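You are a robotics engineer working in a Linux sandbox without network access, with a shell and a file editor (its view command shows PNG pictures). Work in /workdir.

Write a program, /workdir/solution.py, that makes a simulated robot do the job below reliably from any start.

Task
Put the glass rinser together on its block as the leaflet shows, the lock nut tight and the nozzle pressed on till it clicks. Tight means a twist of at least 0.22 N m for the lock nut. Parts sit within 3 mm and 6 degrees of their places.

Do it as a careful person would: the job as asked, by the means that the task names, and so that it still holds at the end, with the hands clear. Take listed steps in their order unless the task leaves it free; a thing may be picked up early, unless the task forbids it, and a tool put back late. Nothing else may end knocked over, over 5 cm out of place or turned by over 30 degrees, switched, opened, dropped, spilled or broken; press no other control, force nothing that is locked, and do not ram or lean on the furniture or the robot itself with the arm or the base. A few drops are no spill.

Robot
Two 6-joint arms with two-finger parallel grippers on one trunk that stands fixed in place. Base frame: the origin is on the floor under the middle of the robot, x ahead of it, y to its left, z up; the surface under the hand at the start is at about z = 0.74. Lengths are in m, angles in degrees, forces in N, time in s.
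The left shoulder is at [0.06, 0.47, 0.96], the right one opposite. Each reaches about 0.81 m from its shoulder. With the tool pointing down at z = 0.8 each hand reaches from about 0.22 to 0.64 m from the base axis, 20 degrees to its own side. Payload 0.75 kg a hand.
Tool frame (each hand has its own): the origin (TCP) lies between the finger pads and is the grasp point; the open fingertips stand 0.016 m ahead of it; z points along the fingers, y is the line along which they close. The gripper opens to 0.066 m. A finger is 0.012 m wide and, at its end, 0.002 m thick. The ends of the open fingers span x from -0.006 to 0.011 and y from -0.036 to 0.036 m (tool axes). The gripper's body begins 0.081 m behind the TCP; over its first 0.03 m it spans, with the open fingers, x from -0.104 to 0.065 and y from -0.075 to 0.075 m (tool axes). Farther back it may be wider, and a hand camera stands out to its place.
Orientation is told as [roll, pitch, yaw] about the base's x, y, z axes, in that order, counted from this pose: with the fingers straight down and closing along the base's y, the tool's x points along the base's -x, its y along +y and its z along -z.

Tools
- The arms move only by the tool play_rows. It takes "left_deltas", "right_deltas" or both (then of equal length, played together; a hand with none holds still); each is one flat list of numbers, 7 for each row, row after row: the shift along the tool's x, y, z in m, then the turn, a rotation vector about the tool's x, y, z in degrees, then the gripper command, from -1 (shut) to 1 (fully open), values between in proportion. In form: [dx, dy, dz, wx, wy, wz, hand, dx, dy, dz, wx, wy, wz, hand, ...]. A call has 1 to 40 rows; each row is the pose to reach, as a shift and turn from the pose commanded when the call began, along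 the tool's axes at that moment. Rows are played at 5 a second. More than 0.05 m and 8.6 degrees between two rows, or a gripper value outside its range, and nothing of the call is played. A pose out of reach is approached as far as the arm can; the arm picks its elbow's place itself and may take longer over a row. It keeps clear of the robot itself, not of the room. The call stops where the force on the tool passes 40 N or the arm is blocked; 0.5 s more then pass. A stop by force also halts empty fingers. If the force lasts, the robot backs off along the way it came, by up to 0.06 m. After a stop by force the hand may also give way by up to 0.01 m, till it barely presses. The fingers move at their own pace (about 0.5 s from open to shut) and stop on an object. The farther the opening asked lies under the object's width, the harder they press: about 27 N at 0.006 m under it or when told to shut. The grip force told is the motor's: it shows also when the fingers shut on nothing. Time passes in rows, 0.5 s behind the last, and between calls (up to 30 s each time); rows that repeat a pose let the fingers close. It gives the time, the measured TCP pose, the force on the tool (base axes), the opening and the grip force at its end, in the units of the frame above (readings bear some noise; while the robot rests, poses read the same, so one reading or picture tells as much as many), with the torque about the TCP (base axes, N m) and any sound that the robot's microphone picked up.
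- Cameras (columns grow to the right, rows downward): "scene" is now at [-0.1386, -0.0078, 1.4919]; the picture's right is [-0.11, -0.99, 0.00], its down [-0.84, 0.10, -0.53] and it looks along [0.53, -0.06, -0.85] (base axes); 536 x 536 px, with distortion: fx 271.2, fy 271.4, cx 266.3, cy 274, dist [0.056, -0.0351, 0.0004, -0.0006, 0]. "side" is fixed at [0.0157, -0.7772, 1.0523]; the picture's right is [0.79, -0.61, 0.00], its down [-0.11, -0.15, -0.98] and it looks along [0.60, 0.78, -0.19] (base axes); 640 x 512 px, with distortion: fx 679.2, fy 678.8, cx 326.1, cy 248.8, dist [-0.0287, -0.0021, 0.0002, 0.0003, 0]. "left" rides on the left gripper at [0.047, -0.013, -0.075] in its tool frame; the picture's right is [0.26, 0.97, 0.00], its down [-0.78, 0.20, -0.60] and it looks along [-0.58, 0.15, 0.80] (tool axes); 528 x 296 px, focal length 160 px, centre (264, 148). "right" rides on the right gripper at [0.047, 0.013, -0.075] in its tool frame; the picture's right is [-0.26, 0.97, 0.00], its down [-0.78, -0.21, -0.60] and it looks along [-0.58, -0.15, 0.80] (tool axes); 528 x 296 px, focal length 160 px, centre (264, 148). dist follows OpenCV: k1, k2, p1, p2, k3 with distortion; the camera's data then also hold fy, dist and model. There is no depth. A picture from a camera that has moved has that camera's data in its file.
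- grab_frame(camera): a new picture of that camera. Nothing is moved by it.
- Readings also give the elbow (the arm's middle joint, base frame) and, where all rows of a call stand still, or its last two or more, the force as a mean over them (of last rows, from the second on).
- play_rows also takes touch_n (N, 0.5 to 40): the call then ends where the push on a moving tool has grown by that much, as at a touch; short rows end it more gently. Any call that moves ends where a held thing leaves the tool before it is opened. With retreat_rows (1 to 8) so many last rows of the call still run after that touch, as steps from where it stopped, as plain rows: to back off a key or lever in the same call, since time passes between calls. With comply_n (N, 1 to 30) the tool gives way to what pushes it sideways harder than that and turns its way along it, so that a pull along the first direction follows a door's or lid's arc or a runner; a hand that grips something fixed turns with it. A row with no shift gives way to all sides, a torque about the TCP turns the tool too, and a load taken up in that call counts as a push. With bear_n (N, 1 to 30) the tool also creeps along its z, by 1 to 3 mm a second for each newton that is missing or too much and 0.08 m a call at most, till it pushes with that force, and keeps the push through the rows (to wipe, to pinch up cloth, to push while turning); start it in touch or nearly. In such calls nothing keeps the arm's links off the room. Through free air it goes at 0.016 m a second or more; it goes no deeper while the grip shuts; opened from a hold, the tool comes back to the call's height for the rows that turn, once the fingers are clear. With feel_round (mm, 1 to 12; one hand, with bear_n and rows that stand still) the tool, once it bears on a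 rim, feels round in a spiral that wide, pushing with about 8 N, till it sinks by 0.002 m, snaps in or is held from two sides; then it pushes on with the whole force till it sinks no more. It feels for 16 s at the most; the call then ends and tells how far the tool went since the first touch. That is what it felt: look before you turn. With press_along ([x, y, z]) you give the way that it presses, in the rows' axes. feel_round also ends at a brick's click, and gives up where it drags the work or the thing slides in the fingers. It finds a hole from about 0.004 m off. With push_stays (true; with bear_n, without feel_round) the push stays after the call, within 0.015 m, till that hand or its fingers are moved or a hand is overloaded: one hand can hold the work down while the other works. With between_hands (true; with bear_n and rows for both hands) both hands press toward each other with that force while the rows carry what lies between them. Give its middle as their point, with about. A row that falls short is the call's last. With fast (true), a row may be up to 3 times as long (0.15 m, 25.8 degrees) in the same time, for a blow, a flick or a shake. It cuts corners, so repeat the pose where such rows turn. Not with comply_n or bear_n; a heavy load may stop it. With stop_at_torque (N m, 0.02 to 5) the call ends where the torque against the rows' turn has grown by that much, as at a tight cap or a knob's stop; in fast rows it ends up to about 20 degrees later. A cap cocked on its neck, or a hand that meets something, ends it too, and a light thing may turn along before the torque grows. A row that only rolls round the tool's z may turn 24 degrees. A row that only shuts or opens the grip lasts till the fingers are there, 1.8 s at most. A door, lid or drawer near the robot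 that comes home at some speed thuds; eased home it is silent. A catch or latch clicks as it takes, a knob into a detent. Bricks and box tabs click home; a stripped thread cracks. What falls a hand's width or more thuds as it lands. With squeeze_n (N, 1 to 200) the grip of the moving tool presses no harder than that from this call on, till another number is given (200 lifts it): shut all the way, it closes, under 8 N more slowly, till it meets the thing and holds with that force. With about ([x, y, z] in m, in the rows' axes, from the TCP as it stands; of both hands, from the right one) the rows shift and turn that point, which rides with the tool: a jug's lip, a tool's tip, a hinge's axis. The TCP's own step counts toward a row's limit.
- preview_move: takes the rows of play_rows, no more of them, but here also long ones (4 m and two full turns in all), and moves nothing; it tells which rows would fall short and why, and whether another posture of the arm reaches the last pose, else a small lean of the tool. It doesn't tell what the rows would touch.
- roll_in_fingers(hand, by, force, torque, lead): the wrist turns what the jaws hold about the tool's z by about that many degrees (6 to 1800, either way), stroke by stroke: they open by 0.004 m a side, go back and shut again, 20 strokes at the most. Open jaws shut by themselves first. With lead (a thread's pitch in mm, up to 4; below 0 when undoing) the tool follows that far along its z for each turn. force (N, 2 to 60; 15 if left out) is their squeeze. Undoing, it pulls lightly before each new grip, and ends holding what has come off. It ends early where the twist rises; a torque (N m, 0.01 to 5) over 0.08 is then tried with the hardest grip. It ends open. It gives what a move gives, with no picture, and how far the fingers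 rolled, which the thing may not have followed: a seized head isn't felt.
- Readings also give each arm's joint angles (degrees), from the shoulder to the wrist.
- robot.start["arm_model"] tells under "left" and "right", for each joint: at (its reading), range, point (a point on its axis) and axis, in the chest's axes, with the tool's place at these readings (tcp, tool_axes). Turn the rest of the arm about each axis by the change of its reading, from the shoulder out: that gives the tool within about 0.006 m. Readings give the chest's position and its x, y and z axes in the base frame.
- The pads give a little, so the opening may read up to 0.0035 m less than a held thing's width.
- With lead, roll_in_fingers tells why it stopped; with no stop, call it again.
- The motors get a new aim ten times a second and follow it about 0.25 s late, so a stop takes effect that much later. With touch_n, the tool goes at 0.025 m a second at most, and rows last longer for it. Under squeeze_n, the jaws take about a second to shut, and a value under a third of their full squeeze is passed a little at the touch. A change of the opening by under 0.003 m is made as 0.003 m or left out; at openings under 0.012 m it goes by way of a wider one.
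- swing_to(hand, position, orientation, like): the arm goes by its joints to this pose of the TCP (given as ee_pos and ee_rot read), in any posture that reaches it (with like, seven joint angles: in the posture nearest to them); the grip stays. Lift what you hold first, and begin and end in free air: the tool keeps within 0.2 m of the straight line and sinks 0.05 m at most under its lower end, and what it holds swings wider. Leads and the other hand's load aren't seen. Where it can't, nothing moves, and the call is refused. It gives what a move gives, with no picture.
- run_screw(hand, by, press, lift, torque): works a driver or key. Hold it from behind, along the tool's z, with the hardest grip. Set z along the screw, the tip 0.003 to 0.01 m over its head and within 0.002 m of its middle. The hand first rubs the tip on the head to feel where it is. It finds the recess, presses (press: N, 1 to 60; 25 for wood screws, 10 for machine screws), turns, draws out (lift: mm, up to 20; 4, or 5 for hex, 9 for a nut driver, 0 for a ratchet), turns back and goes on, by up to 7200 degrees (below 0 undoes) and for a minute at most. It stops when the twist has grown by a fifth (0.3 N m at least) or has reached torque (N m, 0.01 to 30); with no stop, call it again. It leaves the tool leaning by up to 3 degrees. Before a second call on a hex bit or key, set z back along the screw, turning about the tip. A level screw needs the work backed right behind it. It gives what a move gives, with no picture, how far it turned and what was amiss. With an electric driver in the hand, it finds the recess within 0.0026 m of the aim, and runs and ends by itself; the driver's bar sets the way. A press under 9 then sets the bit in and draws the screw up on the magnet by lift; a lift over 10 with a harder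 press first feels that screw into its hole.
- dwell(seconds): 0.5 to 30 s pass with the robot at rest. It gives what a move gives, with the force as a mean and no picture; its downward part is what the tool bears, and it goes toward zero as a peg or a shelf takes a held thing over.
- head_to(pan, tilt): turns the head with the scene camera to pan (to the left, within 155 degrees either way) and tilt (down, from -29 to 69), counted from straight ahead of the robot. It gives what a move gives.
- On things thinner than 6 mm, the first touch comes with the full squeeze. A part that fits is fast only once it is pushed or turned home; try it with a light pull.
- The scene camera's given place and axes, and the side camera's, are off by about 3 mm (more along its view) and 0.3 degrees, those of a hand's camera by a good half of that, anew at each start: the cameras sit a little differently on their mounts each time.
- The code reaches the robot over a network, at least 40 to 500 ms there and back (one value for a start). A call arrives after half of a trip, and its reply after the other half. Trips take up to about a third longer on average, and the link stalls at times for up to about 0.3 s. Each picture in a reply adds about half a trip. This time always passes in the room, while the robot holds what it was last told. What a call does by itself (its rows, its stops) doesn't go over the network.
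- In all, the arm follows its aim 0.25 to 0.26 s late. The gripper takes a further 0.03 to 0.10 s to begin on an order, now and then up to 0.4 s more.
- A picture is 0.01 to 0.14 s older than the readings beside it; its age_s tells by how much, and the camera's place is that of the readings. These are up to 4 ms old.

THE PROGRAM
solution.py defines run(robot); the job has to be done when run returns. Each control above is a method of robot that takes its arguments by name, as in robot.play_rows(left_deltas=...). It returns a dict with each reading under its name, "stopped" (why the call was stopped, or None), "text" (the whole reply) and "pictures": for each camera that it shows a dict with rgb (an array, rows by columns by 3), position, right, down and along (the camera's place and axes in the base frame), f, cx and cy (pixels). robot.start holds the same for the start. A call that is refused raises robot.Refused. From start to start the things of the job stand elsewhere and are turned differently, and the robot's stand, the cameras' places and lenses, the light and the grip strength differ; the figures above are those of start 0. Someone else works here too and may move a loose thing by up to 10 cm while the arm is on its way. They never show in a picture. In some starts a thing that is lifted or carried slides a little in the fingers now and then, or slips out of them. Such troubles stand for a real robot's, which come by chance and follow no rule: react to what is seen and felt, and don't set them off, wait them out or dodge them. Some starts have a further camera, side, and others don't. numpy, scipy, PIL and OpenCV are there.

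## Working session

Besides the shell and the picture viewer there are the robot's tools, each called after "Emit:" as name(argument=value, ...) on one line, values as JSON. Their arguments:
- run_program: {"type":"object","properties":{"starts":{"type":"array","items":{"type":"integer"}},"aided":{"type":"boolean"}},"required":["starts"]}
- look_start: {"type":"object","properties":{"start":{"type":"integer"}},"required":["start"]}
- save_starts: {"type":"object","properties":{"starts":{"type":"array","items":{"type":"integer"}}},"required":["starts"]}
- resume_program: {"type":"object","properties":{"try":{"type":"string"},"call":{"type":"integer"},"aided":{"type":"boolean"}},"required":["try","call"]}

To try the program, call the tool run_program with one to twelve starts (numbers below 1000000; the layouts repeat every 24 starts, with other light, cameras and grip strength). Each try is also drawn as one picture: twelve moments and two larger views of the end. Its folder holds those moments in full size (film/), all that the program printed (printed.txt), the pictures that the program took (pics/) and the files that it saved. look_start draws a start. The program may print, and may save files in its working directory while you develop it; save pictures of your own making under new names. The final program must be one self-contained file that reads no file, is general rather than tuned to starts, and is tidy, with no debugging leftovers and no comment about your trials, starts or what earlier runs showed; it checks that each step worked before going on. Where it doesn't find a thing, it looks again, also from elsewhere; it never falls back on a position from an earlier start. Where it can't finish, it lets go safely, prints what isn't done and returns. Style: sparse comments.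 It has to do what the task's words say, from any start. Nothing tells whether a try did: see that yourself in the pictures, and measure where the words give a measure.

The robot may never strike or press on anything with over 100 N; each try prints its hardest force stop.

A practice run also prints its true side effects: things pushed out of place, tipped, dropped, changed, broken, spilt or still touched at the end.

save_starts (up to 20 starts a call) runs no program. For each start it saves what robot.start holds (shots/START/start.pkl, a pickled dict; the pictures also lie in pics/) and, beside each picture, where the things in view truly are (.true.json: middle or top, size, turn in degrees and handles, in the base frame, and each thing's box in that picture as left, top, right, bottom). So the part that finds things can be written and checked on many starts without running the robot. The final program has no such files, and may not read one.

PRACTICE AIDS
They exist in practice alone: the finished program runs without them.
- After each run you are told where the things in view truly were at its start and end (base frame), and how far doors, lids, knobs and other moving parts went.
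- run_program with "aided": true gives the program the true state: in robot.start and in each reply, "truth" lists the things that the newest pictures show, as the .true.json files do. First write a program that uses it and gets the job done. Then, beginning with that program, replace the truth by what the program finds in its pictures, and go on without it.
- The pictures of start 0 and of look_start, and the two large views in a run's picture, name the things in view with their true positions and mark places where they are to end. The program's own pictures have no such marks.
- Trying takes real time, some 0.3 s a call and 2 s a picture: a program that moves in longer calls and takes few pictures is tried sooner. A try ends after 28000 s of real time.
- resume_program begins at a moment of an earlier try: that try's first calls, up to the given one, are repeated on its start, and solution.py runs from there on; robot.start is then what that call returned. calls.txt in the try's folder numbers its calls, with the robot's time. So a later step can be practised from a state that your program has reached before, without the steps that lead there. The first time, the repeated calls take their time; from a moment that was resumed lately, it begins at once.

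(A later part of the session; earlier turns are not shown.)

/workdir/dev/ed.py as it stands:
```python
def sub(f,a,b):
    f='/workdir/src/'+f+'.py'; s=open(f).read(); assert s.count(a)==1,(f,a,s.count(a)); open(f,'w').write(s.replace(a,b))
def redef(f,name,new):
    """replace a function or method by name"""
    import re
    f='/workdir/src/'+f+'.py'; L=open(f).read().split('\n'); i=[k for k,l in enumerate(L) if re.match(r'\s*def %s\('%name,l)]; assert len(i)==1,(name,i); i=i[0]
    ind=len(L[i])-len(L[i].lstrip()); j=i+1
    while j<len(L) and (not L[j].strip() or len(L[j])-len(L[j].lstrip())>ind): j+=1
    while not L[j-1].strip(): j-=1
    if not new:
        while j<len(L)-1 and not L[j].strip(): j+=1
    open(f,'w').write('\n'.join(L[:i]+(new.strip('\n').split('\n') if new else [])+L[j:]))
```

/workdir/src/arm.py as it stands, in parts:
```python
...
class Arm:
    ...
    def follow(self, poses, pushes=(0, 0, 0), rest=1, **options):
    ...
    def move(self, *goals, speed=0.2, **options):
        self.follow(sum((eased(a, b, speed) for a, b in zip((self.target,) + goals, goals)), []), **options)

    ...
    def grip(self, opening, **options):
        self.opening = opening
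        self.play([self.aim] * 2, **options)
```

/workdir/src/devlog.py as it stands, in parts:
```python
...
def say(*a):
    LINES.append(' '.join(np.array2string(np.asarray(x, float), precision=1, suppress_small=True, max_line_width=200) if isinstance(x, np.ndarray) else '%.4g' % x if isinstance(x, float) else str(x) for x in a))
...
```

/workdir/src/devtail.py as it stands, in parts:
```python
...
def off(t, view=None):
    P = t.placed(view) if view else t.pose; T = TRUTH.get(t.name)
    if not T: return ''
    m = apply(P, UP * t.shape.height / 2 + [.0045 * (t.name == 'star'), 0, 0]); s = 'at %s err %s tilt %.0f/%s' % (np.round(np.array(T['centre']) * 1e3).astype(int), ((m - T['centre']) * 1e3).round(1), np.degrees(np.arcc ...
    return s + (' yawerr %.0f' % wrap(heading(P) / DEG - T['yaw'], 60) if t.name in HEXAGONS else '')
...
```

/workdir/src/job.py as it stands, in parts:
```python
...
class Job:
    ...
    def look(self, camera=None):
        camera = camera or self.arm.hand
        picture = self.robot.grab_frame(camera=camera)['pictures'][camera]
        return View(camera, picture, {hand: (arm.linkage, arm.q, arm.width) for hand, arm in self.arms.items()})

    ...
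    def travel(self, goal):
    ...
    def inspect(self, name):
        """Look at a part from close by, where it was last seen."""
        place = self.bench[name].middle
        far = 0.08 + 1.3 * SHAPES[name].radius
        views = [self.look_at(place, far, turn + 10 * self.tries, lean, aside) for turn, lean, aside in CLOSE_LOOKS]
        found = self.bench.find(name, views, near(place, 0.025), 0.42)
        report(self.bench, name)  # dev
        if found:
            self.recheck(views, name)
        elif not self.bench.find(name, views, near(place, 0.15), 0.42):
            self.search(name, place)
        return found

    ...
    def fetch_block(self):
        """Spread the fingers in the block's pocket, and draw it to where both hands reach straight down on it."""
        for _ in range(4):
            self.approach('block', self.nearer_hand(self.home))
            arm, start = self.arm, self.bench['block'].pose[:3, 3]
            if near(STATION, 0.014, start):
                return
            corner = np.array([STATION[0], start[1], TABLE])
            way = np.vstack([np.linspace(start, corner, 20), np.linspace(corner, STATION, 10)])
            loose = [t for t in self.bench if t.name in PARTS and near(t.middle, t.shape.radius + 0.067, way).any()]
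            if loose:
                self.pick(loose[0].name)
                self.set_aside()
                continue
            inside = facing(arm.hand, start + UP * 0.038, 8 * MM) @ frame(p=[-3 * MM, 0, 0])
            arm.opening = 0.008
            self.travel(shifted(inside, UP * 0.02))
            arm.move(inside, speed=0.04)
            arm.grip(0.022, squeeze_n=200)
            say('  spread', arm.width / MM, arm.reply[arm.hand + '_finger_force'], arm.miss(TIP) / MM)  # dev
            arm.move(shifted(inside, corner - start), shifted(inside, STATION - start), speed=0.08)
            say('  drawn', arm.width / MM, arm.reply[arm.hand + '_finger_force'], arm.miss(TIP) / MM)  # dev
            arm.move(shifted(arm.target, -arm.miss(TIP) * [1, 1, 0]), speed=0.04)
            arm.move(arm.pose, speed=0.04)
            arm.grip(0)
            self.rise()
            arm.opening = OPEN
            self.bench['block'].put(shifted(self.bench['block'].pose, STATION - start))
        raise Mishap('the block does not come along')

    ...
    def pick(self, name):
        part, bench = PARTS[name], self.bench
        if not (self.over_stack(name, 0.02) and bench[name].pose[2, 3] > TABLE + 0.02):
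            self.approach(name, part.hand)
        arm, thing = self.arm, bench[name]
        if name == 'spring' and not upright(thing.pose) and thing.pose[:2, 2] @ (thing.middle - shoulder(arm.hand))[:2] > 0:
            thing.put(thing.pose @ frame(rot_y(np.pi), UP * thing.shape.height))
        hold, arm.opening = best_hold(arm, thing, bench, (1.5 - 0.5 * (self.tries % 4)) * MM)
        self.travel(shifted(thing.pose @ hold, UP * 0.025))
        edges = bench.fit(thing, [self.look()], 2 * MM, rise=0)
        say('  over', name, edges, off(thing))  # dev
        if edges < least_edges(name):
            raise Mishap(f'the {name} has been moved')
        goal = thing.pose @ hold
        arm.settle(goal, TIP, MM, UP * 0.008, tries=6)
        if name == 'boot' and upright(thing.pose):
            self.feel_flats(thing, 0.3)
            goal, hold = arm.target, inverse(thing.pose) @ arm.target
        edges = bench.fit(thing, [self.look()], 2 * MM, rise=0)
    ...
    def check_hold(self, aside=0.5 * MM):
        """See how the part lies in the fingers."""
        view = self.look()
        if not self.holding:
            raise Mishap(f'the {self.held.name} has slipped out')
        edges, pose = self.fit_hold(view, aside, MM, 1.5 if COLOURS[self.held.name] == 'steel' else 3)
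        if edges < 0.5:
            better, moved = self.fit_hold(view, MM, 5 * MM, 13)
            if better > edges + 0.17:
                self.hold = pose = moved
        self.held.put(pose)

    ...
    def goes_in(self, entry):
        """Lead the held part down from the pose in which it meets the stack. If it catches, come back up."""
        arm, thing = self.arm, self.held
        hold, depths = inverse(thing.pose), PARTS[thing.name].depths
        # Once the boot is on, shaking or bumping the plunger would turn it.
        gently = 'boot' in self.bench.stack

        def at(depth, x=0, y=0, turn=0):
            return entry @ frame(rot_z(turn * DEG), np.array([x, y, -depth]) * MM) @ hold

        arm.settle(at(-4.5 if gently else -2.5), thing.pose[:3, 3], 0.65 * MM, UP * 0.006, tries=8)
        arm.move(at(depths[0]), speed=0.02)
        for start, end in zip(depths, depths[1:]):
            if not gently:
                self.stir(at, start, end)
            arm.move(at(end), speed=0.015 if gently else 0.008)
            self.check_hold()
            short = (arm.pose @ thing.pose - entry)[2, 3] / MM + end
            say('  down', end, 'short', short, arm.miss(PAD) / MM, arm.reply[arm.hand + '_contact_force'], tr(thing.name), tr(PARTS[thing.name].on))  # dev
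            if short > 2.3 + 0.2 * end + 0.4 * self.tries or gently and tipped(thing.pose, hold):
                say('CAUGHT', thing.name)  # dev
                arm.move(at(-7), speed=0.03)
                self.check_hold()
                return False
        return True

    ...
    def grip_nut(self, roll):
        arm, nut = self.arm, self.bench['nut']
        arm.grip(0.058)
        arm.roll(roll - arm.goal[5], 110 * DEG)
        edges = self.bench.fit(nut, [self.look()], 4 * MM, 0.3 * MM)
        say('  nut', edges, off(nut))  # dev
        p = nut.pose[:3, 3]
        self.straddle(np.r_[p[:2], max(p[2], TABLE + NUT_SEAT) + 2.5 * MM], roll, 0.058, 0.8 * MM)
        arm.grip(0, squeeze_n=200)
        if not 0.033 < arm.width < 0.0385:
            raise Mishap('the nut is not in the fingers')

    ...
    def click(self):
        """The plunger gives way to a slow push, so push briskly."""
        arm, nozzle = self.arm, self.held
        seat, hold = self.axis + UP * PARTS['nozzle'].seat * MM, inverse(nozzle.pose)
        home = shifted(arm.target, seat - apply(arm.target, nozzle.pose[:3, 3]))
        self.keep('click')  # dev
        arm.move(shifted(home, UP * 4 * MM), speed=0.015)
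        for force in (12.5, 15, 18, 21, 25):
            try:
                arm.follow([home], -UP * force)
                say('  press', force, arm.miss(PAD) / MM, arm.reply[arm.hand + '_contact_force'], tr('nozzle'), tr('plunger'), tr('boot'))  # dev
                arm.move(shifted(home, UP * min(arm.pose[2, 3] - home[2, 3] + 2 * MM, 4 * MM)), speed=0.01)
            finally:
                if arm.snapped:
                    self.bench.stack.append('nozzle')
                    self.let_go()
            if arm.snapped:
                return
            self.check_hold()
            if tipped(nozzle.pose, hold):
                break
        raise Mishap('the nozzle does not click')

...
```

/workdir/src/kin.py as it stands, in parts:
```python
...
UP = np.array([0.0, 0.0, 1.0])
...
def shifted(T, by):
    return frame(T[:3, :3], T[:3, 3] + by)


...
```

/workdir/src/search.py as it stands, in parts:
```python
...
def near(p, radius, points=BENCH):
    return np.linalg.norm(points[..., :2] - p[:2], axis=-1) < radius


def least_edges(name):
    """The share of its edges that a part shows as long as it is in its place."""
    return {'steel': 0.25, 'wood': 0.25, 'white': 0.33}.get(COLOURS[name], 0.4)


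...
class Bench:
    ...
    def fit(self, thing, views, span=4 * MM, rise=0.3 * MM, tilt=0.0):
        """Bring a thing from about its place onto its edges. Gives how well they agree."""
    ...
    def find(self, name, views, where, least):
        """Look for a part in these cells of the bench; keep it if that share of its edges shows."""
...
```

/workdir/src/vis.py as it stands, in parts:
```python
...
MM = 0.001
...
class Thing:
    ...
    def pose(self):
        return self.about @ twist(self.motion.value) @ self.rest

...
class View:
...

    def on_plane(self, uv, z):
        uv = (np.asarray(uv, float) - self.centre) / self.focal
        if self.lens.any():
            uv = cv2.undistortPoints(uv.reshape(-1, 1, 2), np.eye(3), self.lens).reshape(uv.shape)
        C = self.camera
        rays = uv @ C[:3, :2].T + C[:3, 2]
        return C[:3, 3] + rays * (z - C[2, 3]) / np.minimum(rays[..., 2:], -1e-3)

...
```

```bash
cd /workdir/src; cat > /tmp/e1.py <<'E'
exec(open('../dev/ed.py').read())
sub('job',"""        if edges < 0.5:
            better, moved""","""        # The spring's coils show edges that would suit any pose.
        if edges < {'spring': 0, 'nozzle': 0.42}.get(self.held.name, 0.5):
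            better, moved""")
sub('job',"if short > 2.3 + 0.2 * end + 0.4 * self.tries or gently","if short > (4.6 if thing.name == 'nozzle' else 2.3) + 0.2 * end + 0.4 * self.tries or gently")
sub('job',"""        for force in (12.5, 15, 18, 21, 25):
            try:
                arm.follow([home], -UP * force)""","""        for force in (12.5, 15, 17):
            try:
                arm.follow([home], -UP * (force + 1.5 * self.tries))""")
sub('job',"""        found = self.bench.find(name, views, near(place, 0.025), 0.42)""","""        found = self.bench.find(name, views, near(place, 0.025), min(0.42, least_edges(name) + 0.1))""")
sub('job',"""            arm.opening = 0.008
            self.travel(shifted(inside, UP * 0.02))
            arm.move(inside, speed=0.04)
""","""            self.travel(shifted(inside, UP * 0.025))
            edges = self.bench.fit(self.bench['block'], [self.look()], 3 * MM, 0)
            say('  over block', edges, off(self.bench['block']))  # dev
            if edges < least_edges('block'):
                continue
            arm.grip(0.008)
            arm.move(inside, speed=0.04)
""")
redef('vis','on_plane','')
E
python3 /tmp/e1.py; grep -n "on_plane" *.py | grep -v exp; grep -h "down .* short" ../runs/05[01]_*/dev.txt | grep "<nozzle" | awk '{print $2,$4}' | sort -n -k1,1 -k2,2 | tr '\n' ';'; grep -h "  press " ../runs/05[01]_*/dev.txt | awk '{print $2}' | sort | uniq -c; sed -n 300,345p vis.py
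```

```text
6 2.005;6 2.404;6 2.677;6 2.708;6 2.844;6 2.876;6 3.042;6 3.145;6 3.304;6 3.451;6 3.704;6 3.822;6 3.894;6 3.952;6 3.964;6 4.123;6 4.123;6 4.224;6 4.242;6 4.244;6 4.254;6 4.305;6 4.326;6 4.548;6 4.693;6 4.845;6 4.904;6 4.942;6 5.068;6 5.198;6 5.298;6 5.372;6 5.45;6 7.229;6 7.254;6 7.533;6 7.693;6 7.862;     21 12.5
      1 15
      1 18
      1 21
      1 25
def adjust(pairs, unknowns, reaches, others=()):
    """Fit the unknowns so that the things' edges fall on those of the views. Gives their covariance."""
    ends = np.cumsum([len(u.value) for u in unknowns])
    slots = {u: np.arange(end - len(u.value), end) for u, end in zip(unknowns, ends)}
    spread = np.concatenate([u.spread for u in unknowns])
    for reach in reaches:
        sightings = [Sighting(view, thing, others) for view, thing in pairs]
        sightings = [s for s in sightings if len(s.uv) > 3]
        for s in sightings:
            s.match(reach)
        for _ in range(3):
            normal, pull = np.eye(len(spread)), np.concatenate([u.value for u in unknowns]) / spread
            for s in sightings:
                moving = [(slots[u], motion) for u, motion in s.view.freedoms(s.thing) if u in slots]
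                if moving:
                    at = np.concatenate([slot for slot, _ in moving])
                    miss, slope = s.linear()
                    J = slope @ np.vstack([motion for _, motion in moving]).T * spread[at]
                    weight = s.weight / (1 + (miss / (0.4 * reach)) ** 2) ** 2 / (0.3 * reach) ** 2
                    normal[np.ix_(at, at)] += J.T @ (J * weight[:, None])
                    pull[at] += J.T @ (weight * miss)
            step = np.linalg.solve(normal, pull) * spread
            for u, at in slots.items():
                u.value = u.value - step[at]
    return np.linalg.inv(normal) * np.outer(spread, spread)


def fingers_of(view):
    lines = np.concatenate(both_fingers(FINGER_EDGES, view.arms[view.name][2])) / MM
    return Thing('fingers', Shape(lines=lines), hand=view.name)


def sweep(thing, views, moves, others=()):
    """How strong the edges would be if the thing were moved by each of these small steps (in its own freedoms)."""
    total, count = np.zeros(len(moves)), 10
    for view in views:
        s = Sighting(view, thing, others, pitch=3.5)
        if len(s.uv) > 3:
            motion = moves @ thing.freedoms(view)[0][1]
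            world = apply(thing.placed(view), s.points)[:, None]
            uv = view.project(world + motion[:, :3] + np.cross(motion[:, 3:], world))
            strength = np.linalg.norm(s.slopes(uv), axis=2) * sample(view.clear, uv, cv2.INTER_NEAREST)
            total, count = total + (strength / (strength + 12)).sum(0), count + len(uv)
    return total / count
```

```bash
cd /workdir/src; cat > /tmp/e2.py <<'E'
exec(open('../dev/ed.py').read())
sub('job',"""        for force in (12.5, 15, 17):
            try:
                arm.follow([home], -UP * (force + 1.5 * self.tries))""","""        for force in (12.5, 15):
            try:
                arm.follow([home], -UP * (force + 2 * self.tries))""")
sub('vis',""" Gives their covariance.\"\"\"""","\"\"\"")
sub('vis',"""    return np.linalg.inv(normal) * np.outer(spread, spread)
""","")
sub('job',"""        edges = bench.fit(thing, [self.look()], 2 * MM, rise=0)
        say('  at', name, edges, off(thing))  # dev""","""        bench.fit(thing, [self.look()], 2 * MM, rise=0)
        say('  at', name, off(thing))  # dev""")
sub('job',"""        edges = self.bench.fit(nut, [self.look()], 4 * MM, 0.3 * MM)
        say('  nut', edges, off(nut))  # dev""","""        self.bench.fit(nut, [self.look()], 4 * MM, 0.3 * MM)
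        say('  nut', off(nut))  # dev""")
E
python3 /tmp/e2.py; grep -n "= adjust" kin.py vis.py search.py job.py grasp.py; python3 ../dev/mk.py; cat ../dev/sum.py
```

```text
# sum.py runprefix : one short report a try
from util import *
import re
N={'valve body':791,'valve ball':776,'valve spring':791,'plunger':827,'rubber seal':798,'drip dish':810,'fibre washer':805.5,'lock nut':813,'rubber boot':827,'press star':840,'spray nozzle':856}
for d in sorted(glob.glob(f'/workdir/runs/{sys.argv[1]}_start*'),key=lambda d:int(d.split('start')[1])):
    n=int(d.split('start')[1]); txt=open(d+'/dev.txt').read().split('\n'); out=[]; tag=''
    for l in txt:
        if l.startswith('STATE'): tag=l.split()[1]
        if l.startswith('MISHAP'): out.append(f'{tag}: {l[7:55]}')
        elif 'Error' in l: out.append(l[:100])
        elif re.match(r'\s+!',l) and 'snap' not in l and 'torque grew' not in l: out.append(tag+l[2:75])
        elif l.startswith('CAUGHT'): out.append(l)
        elif l.startswith('  lifted?'): out.append('nosnap')
        elif l.startswith('  search'): out.append('search')
        elif l.startswith('  moved'): out.append(l.strip())
    print(f'== {n} (L{n%24}) {txt[-2]} | '+open(d+'/printed.txt').read()[:110].strip()); 
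    o=[]
    for x in out:
        if o and o[-1][0]==x: o[-1][1]+=1
        else: o.append([x,1])
    if o: print('   '+'; '.join(x+(f' x{k}' if k>1 else '') for x,k in o)[:int(sys.argv[2]) if len(sys.argv)>2 else 600])
```

Emit:
run_program(starts=[126,127,128,129,130,131,132,134,140,141,142,143], aided=true)

```text
start 126: the program ran to its end; ended at 1458 s after 711 calls; force stops 0; side effects: none; picture: runs/052_start126/film.png
truly, at the start (base frame, m): holding block middle [0.492, 0.081, 0.76], turned -92.0 degrees; valve body middle [0.458, 0.235, 0.769], turned -90.0 degrees; valve ball middle [0.645, 0.462, 0.746], turned 81.0 degrees; valve spring middle [0.647, 0.293, 0.753], turned 119.0 degrees; plunger middle [0.419, 0.438, 0.767], turned 61.0 degrees; rubber seal middle [0.538, 0.307, 0.755], turned -90.0 degrees; drip dish middle [0.593, -0.165, 0.754], turned -90.0 degrees; fibre washer middle [0.538, 0.229, 0.754], turned -90.0 degrees; rubber boot middle [0.472, 0.462, 0.748], turned 42.0 degrees; press star middle [0.472, -0.073, 0.76], turned -90.0 degrees; lock nut middle [0.619, 0.404, 0.75], turned 137.0 degrees; spray nozzle middle [0.463, -0.185, 0.756], turned -90.0 degrees; parts tray middle [0.538, 0.305, 0.748], turned -90.0 degrees; parts tray middle [0.538, -0.125, 0.751], turned -90.0 degrees
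truly, at the end (base frame, m): holding block middle [0.49, 0.072, 0.76], turned -85.0 degrees; valve body middle [0.49, 0.072, 0.791], turned -145.0 degrees; valve ball middle [0.489, 0.071, 0.776], turned 52.0 degrees; valve spring middle [0.49, 0.072, 0.791], turned 75.0 degrees; plunger middle [0.49, 0.073, 0.827], turned 14.0 degrees; rubber seal middle [0.49, 0.072, 0.798], turned -154.0 degrees; drip dish middle [0.49, 0.072, 0.81], turned -33.0 degrees; fibre washer middle [0.49, 0.072, 0.805], turned -65.0 degrees; rubber boot middle [0.489, 0.073, 0.827], turned -8.0 degrees; press star middle [0.491, 0.077, 0.839], turned 66.0 degrees; lock nut middle [0.49, 0.072, 0.813], turned 77.0 degrees; spray nozzle middle [0.49, 0.075, 0.856], turned -51.0 degrees; parts tray middle [0.538, 0.305, 0.748], turned -90.0 degrees; parts tray middle [0.538, -0.125, 0.751], turned -90.0 degrees
Stopped: the star is not in its place. Not done: check the rinser

start 127: the program ran to its end; ended at 1319 s after 588 calls; force stops 0; side effects: none; picture: runs/052_start127/film.png
truly, at the start (base frame, m): holding block middle [0.487, -0.059, 0.76], turned -83.0 degrees; valve body middle [0.423, 0.098, 0.769], turned -154.0 degrees; plunger middle [0.417, 0.243, 0.771], turned -34.0 degrees; rubber seal middle [0.538, 0.157, 0.755], turned -90.0 degrees; drip dish middle [0.598, -0.307, 0.754], turned -89.0 degrees; fibre washer middle [0.538, 0.079, 0.754], turned -90.0 degrees; rubber boot middle [0.537, 0.317, 0.748], turned 24.0 degrees; press star middle [0.475, -0.218, 0.76], turned -89.0 degrees; lock nut middle [0.449, 0.182, 0.75], turned -9.0 degrees; spray nozzle middle [0.468, -0.33, 0.756], turned -89.0 degrees; parts tray middle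 [0.538, 0.155, 0.748], turned -90.0 degrees; parts tray middle [0.542, -0.268, 0.751], turned -89.0 degrees
truly, at the end (base frame, m): holding block middle [0.481, -0.044, 0.76], turned -85.0 degrees; valve body middle [0.48, -0.044, 0.791], turned -145.0 degrees; plunger middle [0.481, -0.043, 0.827], turned -56.0 degrees; rubber seal middle [0.481, -0.044, 0.798], turned -77.0 degrees; drip dish middle [0.48, -0.044, 0.81], turned -51.0 degrees; fibre washer middle [0.48, -0.044, 0.805], turned -59.0 degrees; rubber boot middle [0.481, -0.043, 0.827], turned -12.0 degrees; press star middle [0.483, -0.045, 0.84], turned -49.0 degrees; lock nut middle [0.48, -0.044, 0.813], turned -31.0 degrees; spray nozzle middle [0.482, -0.041, 0.856], turned -44.0 degrees; parts tray middle [0.542, -0.268, 0.751], turned -89.0 degrees; parts tray middle [0.538, 0.155, 0.748], turned -90.0 degrees

start 128: the program ran to its end; ended at 1336 s after 606 calls; force stops 0; side effects: none; picture: runs/052_start128/film.png
truly, at the start (base frame, m): holding block middle [0.503, 0.034, 0.76], turned -92.0 degrees; valve body middle [0.394, 0.426, 0.765], turned -122.0 degrees; valve ball middle [0.487, 0.283, 0.75], turned 151.0 degrees; valve spring middle [0.647, 0.247, 0.753], turned 39.0 degrees; plunger middle [0.508, 0.332, 0.771], turned -113.0 degrees; rubber seal middle [0.538, 0.257, 0.755], turned -90.0 degrees; drip dish middle [0.594, -0.215, 0.754], turned -85.0 degrees; fibre washer middle [0.538, 0.179, 0.754], turned -90.0 degrees; rubber boot middle [0.592, 0.331, 0.752], turned 14.0 degrees; press star middle [0.466, -0.135, 0.76], turned -85.0 degrees; lock nut middle [0.647, 0.3, 0.75], turned -84.0 degrees; spray nozzle middle [0.466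, -0.247, 0.756], turned -85.0 degrees; parts tray middle [0.536, -0.18, 0.751], turned -85.0 degrees
truly, at the end (base frame, m): holding block middle [0.499, 0.021, 0.76], turned -93.0 degrees; valve body middle [0.499, 0.021, 0.791], turned -153.0 degrees; valve ball middle [0.498, 0.022, 0.776], turned 64.0 degrees; valve spring middle [0.499, 0.021, 0.791], turned -6.0 degrees; plunger middle [0.499, 0.02, 0.827], turned -158.0 degrees; rubber seal middle [0.499, 0.021, 0.798], turned -156.0 degrees; drip dish middle [0.499, 0.021, 0.81], turned -54.0 degrees; fibre washer middle [0.499, 0.021, 0.805], turned -68.0 degrees; rubber boot middle [0.499, 0.02, 0.827], turned -13.0 degrees; press star middle [0.498, 0.018, 0.84], turned -150.0 degrees; lock nut middle [0.499, 0.021, 0.813], turned -140.0 degrees; spray nozzle middle [0.501, 0.019, 0.856], turned -61.0 degrees; parts tray middle [0.538, 0.255, 0.748], turned -90.0 degrees; parts tray middle [0.536, -0.18, 0.751], turned -85.0 degrees

start 129: the program ran to its end; ended at 1503 s after 600 calls; force stops 0; side effects: none; picture: runs/052_start129/film.png
truly, at the start (base frame, m): holding block middle [0.511, 0.03, 0.76], turned -87.0 degrees; valve body middle [0.432, 0.182, 0.769], turned 123.0 degrees; valve ball middle [0.408, 0.425, 0.746], turned 173.0 degrees; valve spring middle [0.625, 0.243, 0.753], turned -91.0 degrees; plunger middle [0.594, 0.193, 0.771], turned 133.0 degrees; rubber seal middle [0.538, 0.257, 0.755], turned -90.0 degrees; drip dish middle [0.593, -0.215, 0.754], turned -90.0 degrees; fibre washer middle [0.538, 0.179, 0.754], turned -90.0 degrees; rubber boot middle [0.478, 0.338, 0.752], turned -138.0 degrees; press star middle [0.472, -0.123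, 0.76], turned -90.0 degrees; lock nut middle [0.601, 0.293, 0.75], turned -41.0 degrees; spray nozzle middle [0.463, -0.235, 0.756], turned -90.0 degrees; parts tray middle [0.538, -0.175, 0.751], turned -90.0 degrees; parts tray middle [0.538, 0.255, 0.748], turned -90.0 degrees
truly, at the end (base frame, m): holding block middle [0.506, 0.015, 0.76], turned -98.0 degrees; valve body middle [0.506, 0.015, 0.791], turned 81.0 degrees; valve ball middle [0.506, 0.015, 0.776], turned 75.0 degrees; valve spring middle [0.506, 0.014, 0.791], turned -155.0 degrees; plunger middle [0.505, 0.015, 0.827], turned 72.0 degrees; rubber seal middle [0.506, 0.015, 0.798], turned -99.0 degrees; drip dish middle [0.506, 0.015, 0.81], turned -46.0 degrees; fibre washer middle [0.506, 0.014, 0.805], turned -71.0 degrees; rubber boot middle [0.505, 0.015, 0.827], turned 127.0 degrees; press star middle [0.506, 0.012, 0.84], turned -56.0 degrees; lock nut middle [0.506, 0.015, 0.813], turned -100.0 degrees; spray nozzle middle [0.503, 0.015, 0.856], turned -70.0 degrees; parts tray middle [0.538, 0.255, 0.748], turned -90.0 degrees; parts tray middle [0.538, -0.175, 0.751], turned -90.0 degrees
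Stopped: the star is not in its place. Not done: check the rinser

start 130: the program ran to its end; ended at 1293 s after 593 calls; force stops 0; side effects: none; picture: runs/052_start130/film.png
truly, at the start (base frame, m): holding block middle [0.489, 0.084, 0.76], turned -92.0 degrees; valve body middle [0.431, 0.257, 0.769], turned -171.0 degrees; valve ball middle [0.413, 0.333, 0.75], turned -90.0 degrees; valve spring middle [0.479, 0.352, 0.753], turned -136.0 degrees; plunger middle [0.466, 0.438, 0.767], turned -138.0 degrees; rubber seal middle [0.538, 0.307, 0.755], turned -90.0 degrees; drip dish middle [0.593, -0.165, 0.754], turned -90.0 degrees; fibre washer middle [0.538, 0.229, 0.754], turned -90.0 degrees; rubber boot middle [0.606, 0.311, 0.752], turned -24.0 degrees; press star middle [0.472, -0.073, 0.76], turned -90.0 degrees; lock nut middle [0.568, 0.406, 0.75], turned 163.0 degrees; spray nozzle middle [0.463, -0.185, 0.756], turned -90.0 degrees; parts tray middle [0.538, -0.125, 0.751], turned -90.0 degrees; parts tray middle [0.538, 0.305, 0.748], turned -90.0 degrees
truly, at the end (base frame, m): holding block middle [0.485, 0.073, 0.76], turned -85.0 degrees; valve body middle [0.485, 0.073, 0.791], turned 154.0 degrees; valve ball middle [0.486, 0.072, 0.776], turned 137.0 degrees; valve spring middle [0.485, 0.073, 0.791], turned -159.0 degrees; plunger middle [0.484, 0.074, 0.827], turned 154.0 degrees; rubber seal middle [0.484, 0.073, 0.798], turned -156.0 degrees; drip dish middle [0.484, 0.073, 0.81], turned -36.0 degrees; fibre washer middle [0.484, 0.073, 0.805], turned -68.0 degrees; rubber boot middle [0.483, 0.073, 0.827], turned -49.0 degrees; press star middle [0.483, 0.071, 0.84], turned -83.0 degrees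; lock nut middle [0.485, 0.073, 0.813], turned 8.0 degrees; spray nozzle middle [0.482, 0.075, 0.856], turned -59.0 degrees; parts tray middle [0.537, 0.305, 0.748], turned -90.0 degrees; parts tray middle [0.54, -0.127, 0.751], turned -90.0 degrees

start 131: the program ran to its end; ended at 1437 s after 586 calls; force stops 0; side effects: none; picture: runs/052_start131/film.png
truly, at the start (base frame, m): holding block middle [0.513, -0.01, 0.76], turned -90.0 degrees; valve body middle [0.643, 0.174, 0.769], turned 122.0 degrees; valve spring middle [0.637, 0.304, 0.753], turned 44.0 degrees; plunger middle [0.574, 0.272, 0.771], turned 20.0 degrees; rubber seal middle [0.538, 0.207, 0.755], turned -90.0 degrees; drip dish middle [0.588, -0.26, 0.754], turned -86.0 degrees; fibre washer middle [0.538, 0.129, 0.754], turned -90.0 degrees; rubber boot middle [0.475, 0.312, 0.752], turned -155.0 degrees; press star middle [0.461, -0.177, 0.76], turned -86.0 degrees; lock nut middle [0.607, 0.365, 0.746], turned 61.0 degrees; spray nozzle middle [0.46, -0.289, 0.756], turned -86.0 degrees; parts tray middle [0.531, -0.224, 0.751], turned -86.0 degrees; parts tray middle [0.538, 0.205, 0.748], turned -90.0 degrees
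truly, at the end (base frame, m): holding block middle [0.505, 0.005, 0.76], turned -95.0 degrees; valve body middle [0.504, 0.005, 0.791], turned 84.0 degrees; valve spring middle [0.504, 0.005, 0.791], turned -44.0 degrees; plunger middle [0.505, 0.005, 0.827], turned -7.0 degrees; rubber seal middle [0.504, 0.006, 0.798], turned -67.0 degrees; drip dish middle [0.504, 0.006, 0.81], turned -53.0 degrees; fibre washer middle [0.504, 0.006, 0.805], turned -63.0 degrees; rubber boot middle [0.505, 0.005, 0.827], turned -129.0 degrees; press star middle [0.509, 0.002, 0.839], turned -37.0 degrees; lock nut middle [0.504, 0.005, 0.813], turned 4.0 degrees; spray nozzle middle [0.507, 0.004, 0.856], turned -46.0 degrees; parts tray middle [0.531, -0.224, 0.751], turned -86.0 degrees; parts tray middle [0.536, 0.205, 0.748], turned -90.0 degrees

start 132: the program ran to its end; ended at 1313 s after 641 calls; force stops 0; side effects: none; picture: runs/052_start132/film.png
truly, at the start (base frame, m): holding block middle [0.496, -0.068, 0.76], turned -85.0 degrees; valve body middle [0.454, 0.323, 0.765], turned -111.0 degrees; valve ball middle [0.492, 0.159, 0.75], turned 134.0 degrees; valve spring middle [0.563, 0.229, 0.753], turned 156.0 degrees; plunger middle [0.527, 0.314, 0.767], turned 16.0 degrees; rubber seal middle [0.538, 0.157, 0.755], turned -90.0 degrees; drip dish middle [0.593, -0.315, 0.754], turned -90.0 degrees; fibre washer middle [0.538, 0.079, 0.754], turned -90.0 degrees; rubber boot middle [0.511, 0.259, 0.752], turned -90.0 degrees; press star middle [0.472, -0.223, 0.76], turned -90.0 degrees; lock nut middle [0.648, 0.216, 0.75], turned 85.0 degrees; spray nozzle middle [0.463, -0.335, 0.756], turned -90.0 degrees; parts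 tray middle [0.538, 0.155, 0.748], turned -90.0 degrees; parts tray middle [0.538, -0.275, 0.751], turned -90.0 degrees
truly, at the end (base frame, m): holding block middle [0.492, -0.055, 0.76], turned -82.0 degrees; valve body middle [0.492, -0.055, 0.791], turned -143.0 degrees; valve ball middle [0.491, -0.056, 0.776], turned 100.0 degrees; valve spring middle [0.491, -0.054, 0.791], turned -171.0 degrees; plunger middle [0.492, -0.054, 0.827], turned 7.0 degrees; rubber seal middle [0.492, -0.054, 0.798], turned -139.0 degrees; drip dish middle [0.492, -0.055, 0.81], turned -49.0 degrees; fibre washer middle [0.492, -0.054, 0.805], turned -57.0 degrees; rubber boot middle [0.492, -0.054, 0.827], turned -64.0 degrees; press star middle [0.495, -0.055, 0.84], turned -39.0 degrees; lock nut middle [0.492, -0.055, 0.813], turned 28.0 degrees; spray nozzle middle [0.493, -0.052, 0.856], turned -45.0 degrees; parts tray middle [0.538, -0.275, 0.751], turned -90.0 degrees; parts tray middle [0.538, 0.155, 0.748], turned -90.0 degrees

start 134: the program ran to its end; ended at 1206 s after 555 calls; force stops 0; side effects: none; picture: runs/052_start134/film.png
truly, at the start (base frame, m): holding block middle [0.498, 0.085, 0.76], turned -93.0 degrees; valve body middle [0.452, 0.253, 0.769], turned -61.0 degrees; valve ball middle [0.586, 0.354, 0.75], turned -179.0 degrees; valve spring middle [0.62, 0.327, 0.753], turned -69.0 degrees; plunger middle [0.648, 0.457, 0.747], turned 178.0 degrees; rubber seal middle [0.538, 0.307, 0.755], turned -90.0 degrees; drip dish middle [0.585, -0.163, 0.754], turned -88.0 degrees; fibre washer middle [0.538, 0.229, 0.754], turned -90.0 degrees; rubber boot middle [0.503, 0.378, 0.752], turned 155.0 degrees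; press star middle [0.462, -0.074, 0.76], turned -88.0 degrees; lock nut middle [0.639, 0.28, 0.75], turned 101.0 degrees; spray nozzle middle [0.456, -0.186, 0.756], turned -88.0 degrees; parts tray middle [0.529, -0.124, 0.751], turned -88.0 degrees; parts tray middle [0.538, 0.305, 0.748], turned -90.0 degrees
truly, at the end (base frame, m): holding block middle [0.494, 0.074, 0.76], turned -95.0 degrees; valve body middle [0.494, 0.075, 0.791], turned -96.0 degrees; valve ball middle [0.493, 0.073, 0.776], turned 123.0 degrees; valve spring middle [0.494, 0.074, 0.791], turned -124.0 degrees; plunger middle [0.494, 0.076, 0.827], turned -89.0 degrees; rubber seal middle [0.494, 0.075, 0.798], turned -153.0 degrees; drip dish middle [0.494, 0.075, 0.81], turned -20.0 degrees; fibre washer middle [0.494, 0.075, 0.805], turned -65.0 degrees; rubber boot middle [0.494, 0.076, 0.827], turned 137.0 degrees; press star middle [0.495, 0.073, 0.84], turned -81.0 degrees; lock nut middle [0.494, 0.075, 0.813], turned 45.0 degrees; spray nozzle middle [0.495, 0.077, 0.856], turned -53.0 degrees; parts tray middle [0.538, 0.305, 0.748], turned -90.0 degrees; parts tray middle [0.535, -0.129, 0.751], turned -88.0 degrees

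start 140: the program ran to its end; ended at 1292 s after 603 calls; force stops 0; side effects: none; picture: runs/052_start140/film.png
truly, at the start (base frame, m): holding block middle [0.543, -0.016, 0.76], turned 169.0 degrees; valve body middle [0.458, 0.135, 0.769], turned -90.0 degrees; valve ball middle [0.458, 0.329, 0.758], turned -11.0 degrees; valve spring middle [0.421, 0.194, 0.753], turned -111.0 degrees; plunger middle [0.426, 0.274, 0.771], turned -5.0 degrees; rubber seal middle [0.538, 0.207, 0.755], turned -90.0 degrees; drip dish middle [0.593, -0.265, 0.754], turned -90.0 degrees; fibre washer middle [0.538, 0.129, 0.754], turned -90.0 degrees; rubber boot middle [0.623, 0.192, 0.752], turned -143.0 degrees; press star middle [0.472, -0.173, 0.76], turned -90.0 degrees; lock nut middle [0.611, 0.308, 0.75], turned 95.0 degrees; spray nozzle middle [0.463, -0.285, 0.756], turned -90.0 degrees; parts tray middle [0.538, 0.205, 0.748], turned -90.0 degrees; parts tray middle [0.538, -0.225, 0.751], turned -90.0 degrees
truly, at the end (base frame, m): holding block middle [0.537, -0.001, 0.76], turned -177.0 degrees; valve body middle [0.537, -0.001, 0.791], turned -117.0 degrees; valve ball middle [0.537, -0.002, 0.776], turned -71.0 degrees; valve spring middle [0.537, -0.002, 0.791], turned -167.0 degrees; plunger middle [0.537, 0.0, 0.827], turned -27.0 degrees; rubber seal middle [0.536, -0.001, 0.798], turned -143.0 degrees; drip dish middle [0.536, -0.001, 0.81], turned -54.0 degrees; fibre washer middle [0.536, -0.001, 0.805], turned -65.0 degrees; rubber boot middle [0.537, 0.0, 0.827], turned 168.0 degrees; press star middle [0.534, -0.001, 0.84], turned -138.0 degrees; lock nut middle [0.537, -0.001, 0.813], turned 109.0 degrees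; spray nozzle middle [0.537, 0.001, 0.856], turned -45.0 degrees; parts tray middle [0.538, -0.225, 0.751], turned -90.0 degrees; parts tray middle [0.538, 0.205, 0.748], turned -90.0 degrees

start 141: the program ran to its end; ended at 1217 s after 539 calls; force stops 0; side effects: none; picture: runs/052_start141/film.png
truly, at the start (base frame, m): holding block middle [0.502, -0.011, 0.76], turned -92.0 degrees; valve body middle [0.458, 0.135, 0.769], turned -90.0 degrees; valve ball middle [0.629, 0.276, 0.75], turned -70.0 degrees; valve spring middle [0.415, 0.224, 0.753], turned -108.0 degrees; plunger middle [0.498, 0.365, 0.767], turned -9.0 degrees; rubber seal middle [0.538, 0.207, 0.755], turned -90.0 degrees; drip dish middle [0.592, -0.272, 0.754], turned -95.0 degrees; fibre washer middle [0.538, 0.129, 0.754], turned -90.0 degrees; rubber boot middle [0.608, 0.212, 0.752], turned 78.0 degrees; press star middle [0.48, -0.17, 0.76], turned -95.0 degrees; lock nut middle [0.57, 0.367, 0.746], turned 172.0 degrees; spray nozzle middle [0.461, -0.28, 0.756], turned -95.0 degrees; parts tray middle [0.541, -0.227, 0.751], turned -95.0 degrees; parts tray middle [0.538, 0.205, 0.748], turned -90.0 degrees
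truly, at the end (base frame, m): holding block middle [0.492, 0.006, 0.76], turned -96.0 degrees; valve body middle [0.492, 0.006, 0.791], turned -98.0 degrees; valve ball middle [0.493, 0.005, 0.776], turned -101.0 degrees; valve spring middle [0.492, 0.006, 0.791], turned -144.0 degrees; plunger middle [0.491, 0.006, 0.827], turned -37.0 degrees; rubber seal middle [0.493, 0.006, 0.798], turned -82.0 degrees; drip dish middle [0.492, 0.005, 0.81], turned -55.0 degrees; fibre washer middle [0.493, 0.006, 0.805], turned -64.0 degrees; rubber boot middle [0.491, 0.006, 0.827], turned 52.0 degrees; press star middle [0.494, 0.006, 0.84], turned -12.0 degrees; lock nut middle [0.492, 0.006, 0.813], turned 110.0 degrees; spray nozzle middle [0.489, 0.007, 0.856], turned -53.0 degrees; parts tray middle [0.541, -0.227, 0.751], turned -95.0 degrees; parts tray middle [0.538, 0.205, 0.748], turned -90.0 degrees

start 142: the program ran to its end; ended at 1748 s after 724 calls; force stops 0; side effects: none; picture: runs/052_start142/film.png
truly, at the start (base frame, m): holding block middle [0.502, 0.041, 0.76], turned -97.0 degrees; valve body middle [0.458, 0.185, 0.769], turned -90.0 degrees; valve spring middle [0.419, 0.303, 0.753], turned -170.0 degrees; plunger middle [0.526, 0.319, 0.771], turned -163.0 degrees; rubber seal middle [0.538, 0.257, 0.755], turned -90.0 degrees; drip dish middle [0.593, -0.22, 0.754], turned -93.0 degrees; fibre washer middle [0.538, 0.179, 0.754], turned -90.0 degrees; rubber boot middle [0.562, 0.361, 0.752], turned 0.0 degrees; press star middle [0.477, -0.122, 0.76], turned -93.0 degrees; lock nut middle [0.626, 0.238, 0.75], turned -153.0 degrees; spray nozzle middle [0.463, -0.233, 0.756], turned -93.0 degrees; parts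 tray middle [0.541, -0.177, 0.751], turned -93.0 degrees; parts tray middle [0.538, 0.255, 0.748], turned -90.0 degrees
truly, at the end (base frame, m): holding block middle [0.499, 0.029, 0.76], turned -104.0 degrees; valve body middle [0.498, 0.029, 0.791], turned -106.0 degrees; valve spring middle [0.498, 0.03, 0.791], turned 103.0 degrees; plunger middle [0.498, 0.03, 0.827], turned 138.0 degrees; rubber seal middle [0.498, 0.029, 0.798], turned -164.0 degrees; drip dish middle [0.498, 0.029, 0.81], turned -67.0 degrees; fibre washer middle [0.498, 0.029, 0.805], turned -76.0 degrees; rubber boot middle [0.498, 0.03, 0.827], turned 15.0 degrees; press star middle [0.5, 0.029, 0.84], turned -54.0 degrees; lock nut middle [0.498, 0.029, 0.813], turned 143.0 degrees; spray nozzle middle [0.498, 0.032, 0.856], turned -71.0 degrees; parts tray middle [0.538, 0.255, 0.748], turned -90.0 degrees; parts tray middle [0.541, -0.177, 0.751], turned -93.0 degrees

start 143: the program ran to its end; ended at 1360 s after 582 calls; force stops 0; side effects: none; picture: runs/052_start143/film.png
truly, at the start (base frame, m): holding block middle [0.487, -0.006, 0.76], turned -85.0 degrees; valve body middle [0.423, 0.18, 0.769], turned 134.0 degrees; valve spring middle [0.477, 0.293, 0.753], turned -41.0 degrees; plunger middle [0.547, 0.366, 0.767], turned 88.0 degrees; rubber seal middle [0.538, 0.207, 0.755], turned -90.0 degrees; drip dish middle [0.591, -0.258, 0.754], turned -90.0 degrees; fibre washer middle [0.538, 0.129, 0.754], turned -90.0 degrees; rubber boot middle [0.601, 0.28, 0.752], turned 76.0 degrees; press star middle [0.47, -0.167, 0.76], turned -90.0 degrees; lock nut middle [0.598, 0.175, 0.75], turned -95.0 degrees; spray nozzle middle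 [0.461, -0.278, 0.756], turned -90.0 degrees; parts tray middle [0.538, 0.205, 0.748], turned -90.0 degrees; parts tray middle [0.536, -0.218, 0.751], turned -90.0 degrees
truly, at the end (base frame, m): holding block middle [0.474, 0.013, 0.76], turned -78.0 degrees; valve body middle [0.474, 0.013, 0.791], turned 100.0 degrees; valve spring middle [0.473, 0.012, 0.791], turned -73.0 degrees; plunger middle [0.474, 0.012, 0.827], turned 48.0 degrees; rubber seal middle [0.474, 0.013, 0.798], turned -140.0 degrees; drip dish middle [0.474, 0.012, 0.81], turned -48.0 degrees; fibre washer middle [0.474, 0.012, 0.805], turned -58.0 degrees; rubber boot middle [0.474, 0.013, 0.827], turned 70.0 degrees; press star middle [0.473, 0.009, 0.84], turned -119.0 degrees; lock nut middle [0.474, 0.013, 0.813], turned -128.0 degrees; spray nozzle middle [0.475, 0.011, 0.856], turned -37.0 degrees; parts tray middle [0.536, -0.218, 0.751], turned -90.0 degrees; parts tray middle [0.538, 0.205, 0.748], turned -90.0 degrees
Stopped: the star is not in its place. Not done: check the rinser
```

```bash
cd /workdir/dev; python3 sum.py 052 500; for s in 126 129 143; do echo == $s; sed -n '/STATE check_the_rinser/,$p' ../runs/052_start$s/dev.txt | grep -E "stack star|SEATED|widest" | head -8 | cut -c1-200; done; echo; for d in ../runs/05[12]_*; do sed -n '/STATE check_the_rinser/,$p' $d/dev.txt | grep -E "SEATED" | head -2 | awk '{printf "%s %s %s; ", $2,$3,$4}'; echo; done
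```

```text
== 126 (L6) wall 2344 sim 1457.9 | Stopped: the star is not in its place. Not done: check the rinser
   CAUGHT body; search; nut: the nut has been moved; CAUGHT star; star_held: the star is not in its place; check_the_rinser: the star is not in its place x7
== 127 (L7) wall 2015 sim 1318.5 | 
== 128 (L8) wall 2102 sim 1335.9 | 
   nut_held ! 320 stopped in row 5 (left hand): the held thing left the tool; the co; nut_held: stopped in row 5 (left hand): the held thing lef
== 129 (L9) wall 2276 sim 1503.0 | Stopped: the star is not in its place. Not done: check the rinser
   dish ! 230 stopped in row 5 (right hand): the held thing left the tool; the c; dish: stopped in row 5 (right hand): the held thing le; check_the_rinser: the star is not in its place x7
== 130 (L10) wall 2045 sim 1292.9 | 
   ball: the ball is not in the fingers x2; check_the_rinser: the nozzle is not in its place
== 131 (L11) wall 2209 sim 1436.8 | 
   ball_held ! 112 heard: thud; ball_held ! 112 stopped in row 14 (left hand): the held thing left the tool; the c; ball_held: stopped in row 14 (left hand): the held thing le
== 132 (L12) wall 2012 sim 1313.4 | 
   seal_held: the seal is not in its place
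== 134 (L14) wall 1956 sim 1205.4 | 
   CAUGHT nozzle; put_the_block_back ! 537 left hand out of reach, approached as far as the arm can: row 29 (; check_the_rinser: the nozzle is not in its place
== 140 (L20) wall 2012 sim 1291.6 | 
   boot: the boot has been moved; check_the_rinser: the nozzle is not in its place
== 141 (L21) wall 1804 sim 1217.0 | 
   put_the_block_back ! 527 right hand out of reach, approached as far as the arm can: row 29 
== 142 (L22) wall 2599 sim 1748.0 | 
   search x6; bring_the_block_within_reach: the block does not come along; search x3; CAUGHT body; put_the_block_back ! 700 left hand out of reach, approached as far as the arm can: row 29 (; check_the_rinser: the star is not in its place x2
== 143 (L23) wall 2151 sim 1359.4 | Stopped: the star is not in its place. Not done: check the rinser
   put_the_block_back ! 534 right hand out of reach, approached as far as the arm can: row 31 ; check_the_rinser: the star is not in its place x7
== 126
  widest 0.657 [ 0.1 -0.  -0. ]
  stack star 0.2924 at [491  77 839] err [-6.6 -3.8  0.5] tilt 3/3
  SEATED? star 0.2867 0.312 tint 0.0 high -1.695 at [491  77 839] err [-7.1 -3.4 -0.8] tilt 7/3
  widest 0.6577 [-0.   0.1 -0. ]
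  stack star 0.3376 at [491  77 839] err [-7.2 -3.3 -0.8] tilt 7/3
  SEATED? star 0.2996 0.2996 tint 0.010363223 high -0.2888 at [491  77 839] err [-5.2 -3.   0.2] tilt 1/3
  widest 0.6428 [-0.1 -0.  -0. ]
  stack star 0.291 at [491  77 839] err [-5.3 -3.   0.2] tilt 1/3
== 129
  widest 0.7766 [ 0.1 -0.2  0. ]
  stack star 0.3014 at [506  12 840] err [-4.5  4.7  0. ] tilt 9/3
  SEATED? star 0.3174 0.3174 tint 0.07422736 high -0.3626 at [506  12 840] err [-6.5  4.7 -0.5] tilt 4/3
  widest 0.7591 [0.2 0.1 0. ]
  stack star 0.2479 at [506  12 840] err [-6.3  4.8 -0.5] tilt 4/3
  SEATED? star 0.27 0.2853 tint 0.086642876 high 1.401 at [506  12 840] err [-8.   5.5  1.4] tilt 7/3
  widest 0.7763 [-0.1  0.1  0. ]
  stack star 0.2982 at [506  12 840] err [-8.1  5.5  1.4] tilt 7/3
== 143
  widest 0.6342 [ 0.1 -0.1 -0. ]
  stack star 0.3103 at [473   9 840] err [ 2.5  4.1 -1. ] tilt 4/2
  SEATED? star 0.3165 0.3234 tint 0.043441895 high -0.6288 at [473   9 840] err [ 3.8  6.8 -1.3] tilt 3/2
  widest 0.6243 [ 0.  0. -0.]
  stack star 0.2524 at [473   9 840] err [ 3.8  6.8 -1.3] tilt 3/2
  SEATED? star 0.2725 0.2888 tint 0.025419984 high -0.4638 at [473   9 840] err [ 4.2  7.3 -1.1] tilt 5/2
  widest 0.6034 [-0.   0.1 -0. ]
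  stack star 0.2931 at [473   9 840] err [ 4.1  7.4 -1.1] tilt 5/2

star 0.6523 0.6523; nozzle 0.8323 0.8323; 
star 0.3943 0.4237; nozzle 0.5704 0.7004; 
star 0.401 0.6127; nozzle 0.7206 0.7206; 
star 0.5429 0.6097; nozzle 0.9242 0.9242; 
star 0.4495 0.4574; nozzle 0.8225 0.8225; 
star 0.4 0.4209; nozzle 0.8425 0.8425; 
star 0.6278 0.6278; nozzle 0.7698 0.773; 
star 0.3832 0.4178; nozzle 0.812 0.812; 
star 0.6189 0.6189; nozzle 0.5967 0.8147; 
star 0.5121 0.6235; nozzle 0.8378 0.8378; 
star 0.397 0.4081; nozzle 0.8386 0.8386; 
star 0.756 0.756; nozzle 0.8535 0.8535; 
star 0.2867 0.312; star 0.2996 0.2996; 
star 0.5294 0.6087; nozzle 0.5913 0.6232; 
star 0.4555 0.5901; nozzle 0.6686 0.6686; 
star 0.3174 0.3174; star 0.27 0.2853; 
star 0.7048 0.7048; nozzle 0.506 0.6618; 
star 0.4366 0.4923; nozzle 0.7042 0.7042; 
star 0.5556 0.573; nozzle 0.8421 0.8421; 
star 0.8176 0.8176; nozzle 0.7619 0.7868; 
star 0.5388 0.6756; nozzle 0.6398 0.6668; 
star 0.5751 0.6316; nozzle 0.8193 0.8193; 
star 0.2869 0.3357; star 0.3344 0.3764; 
star 0.3165 0.3234; star 0.2725 0.2888; 
```

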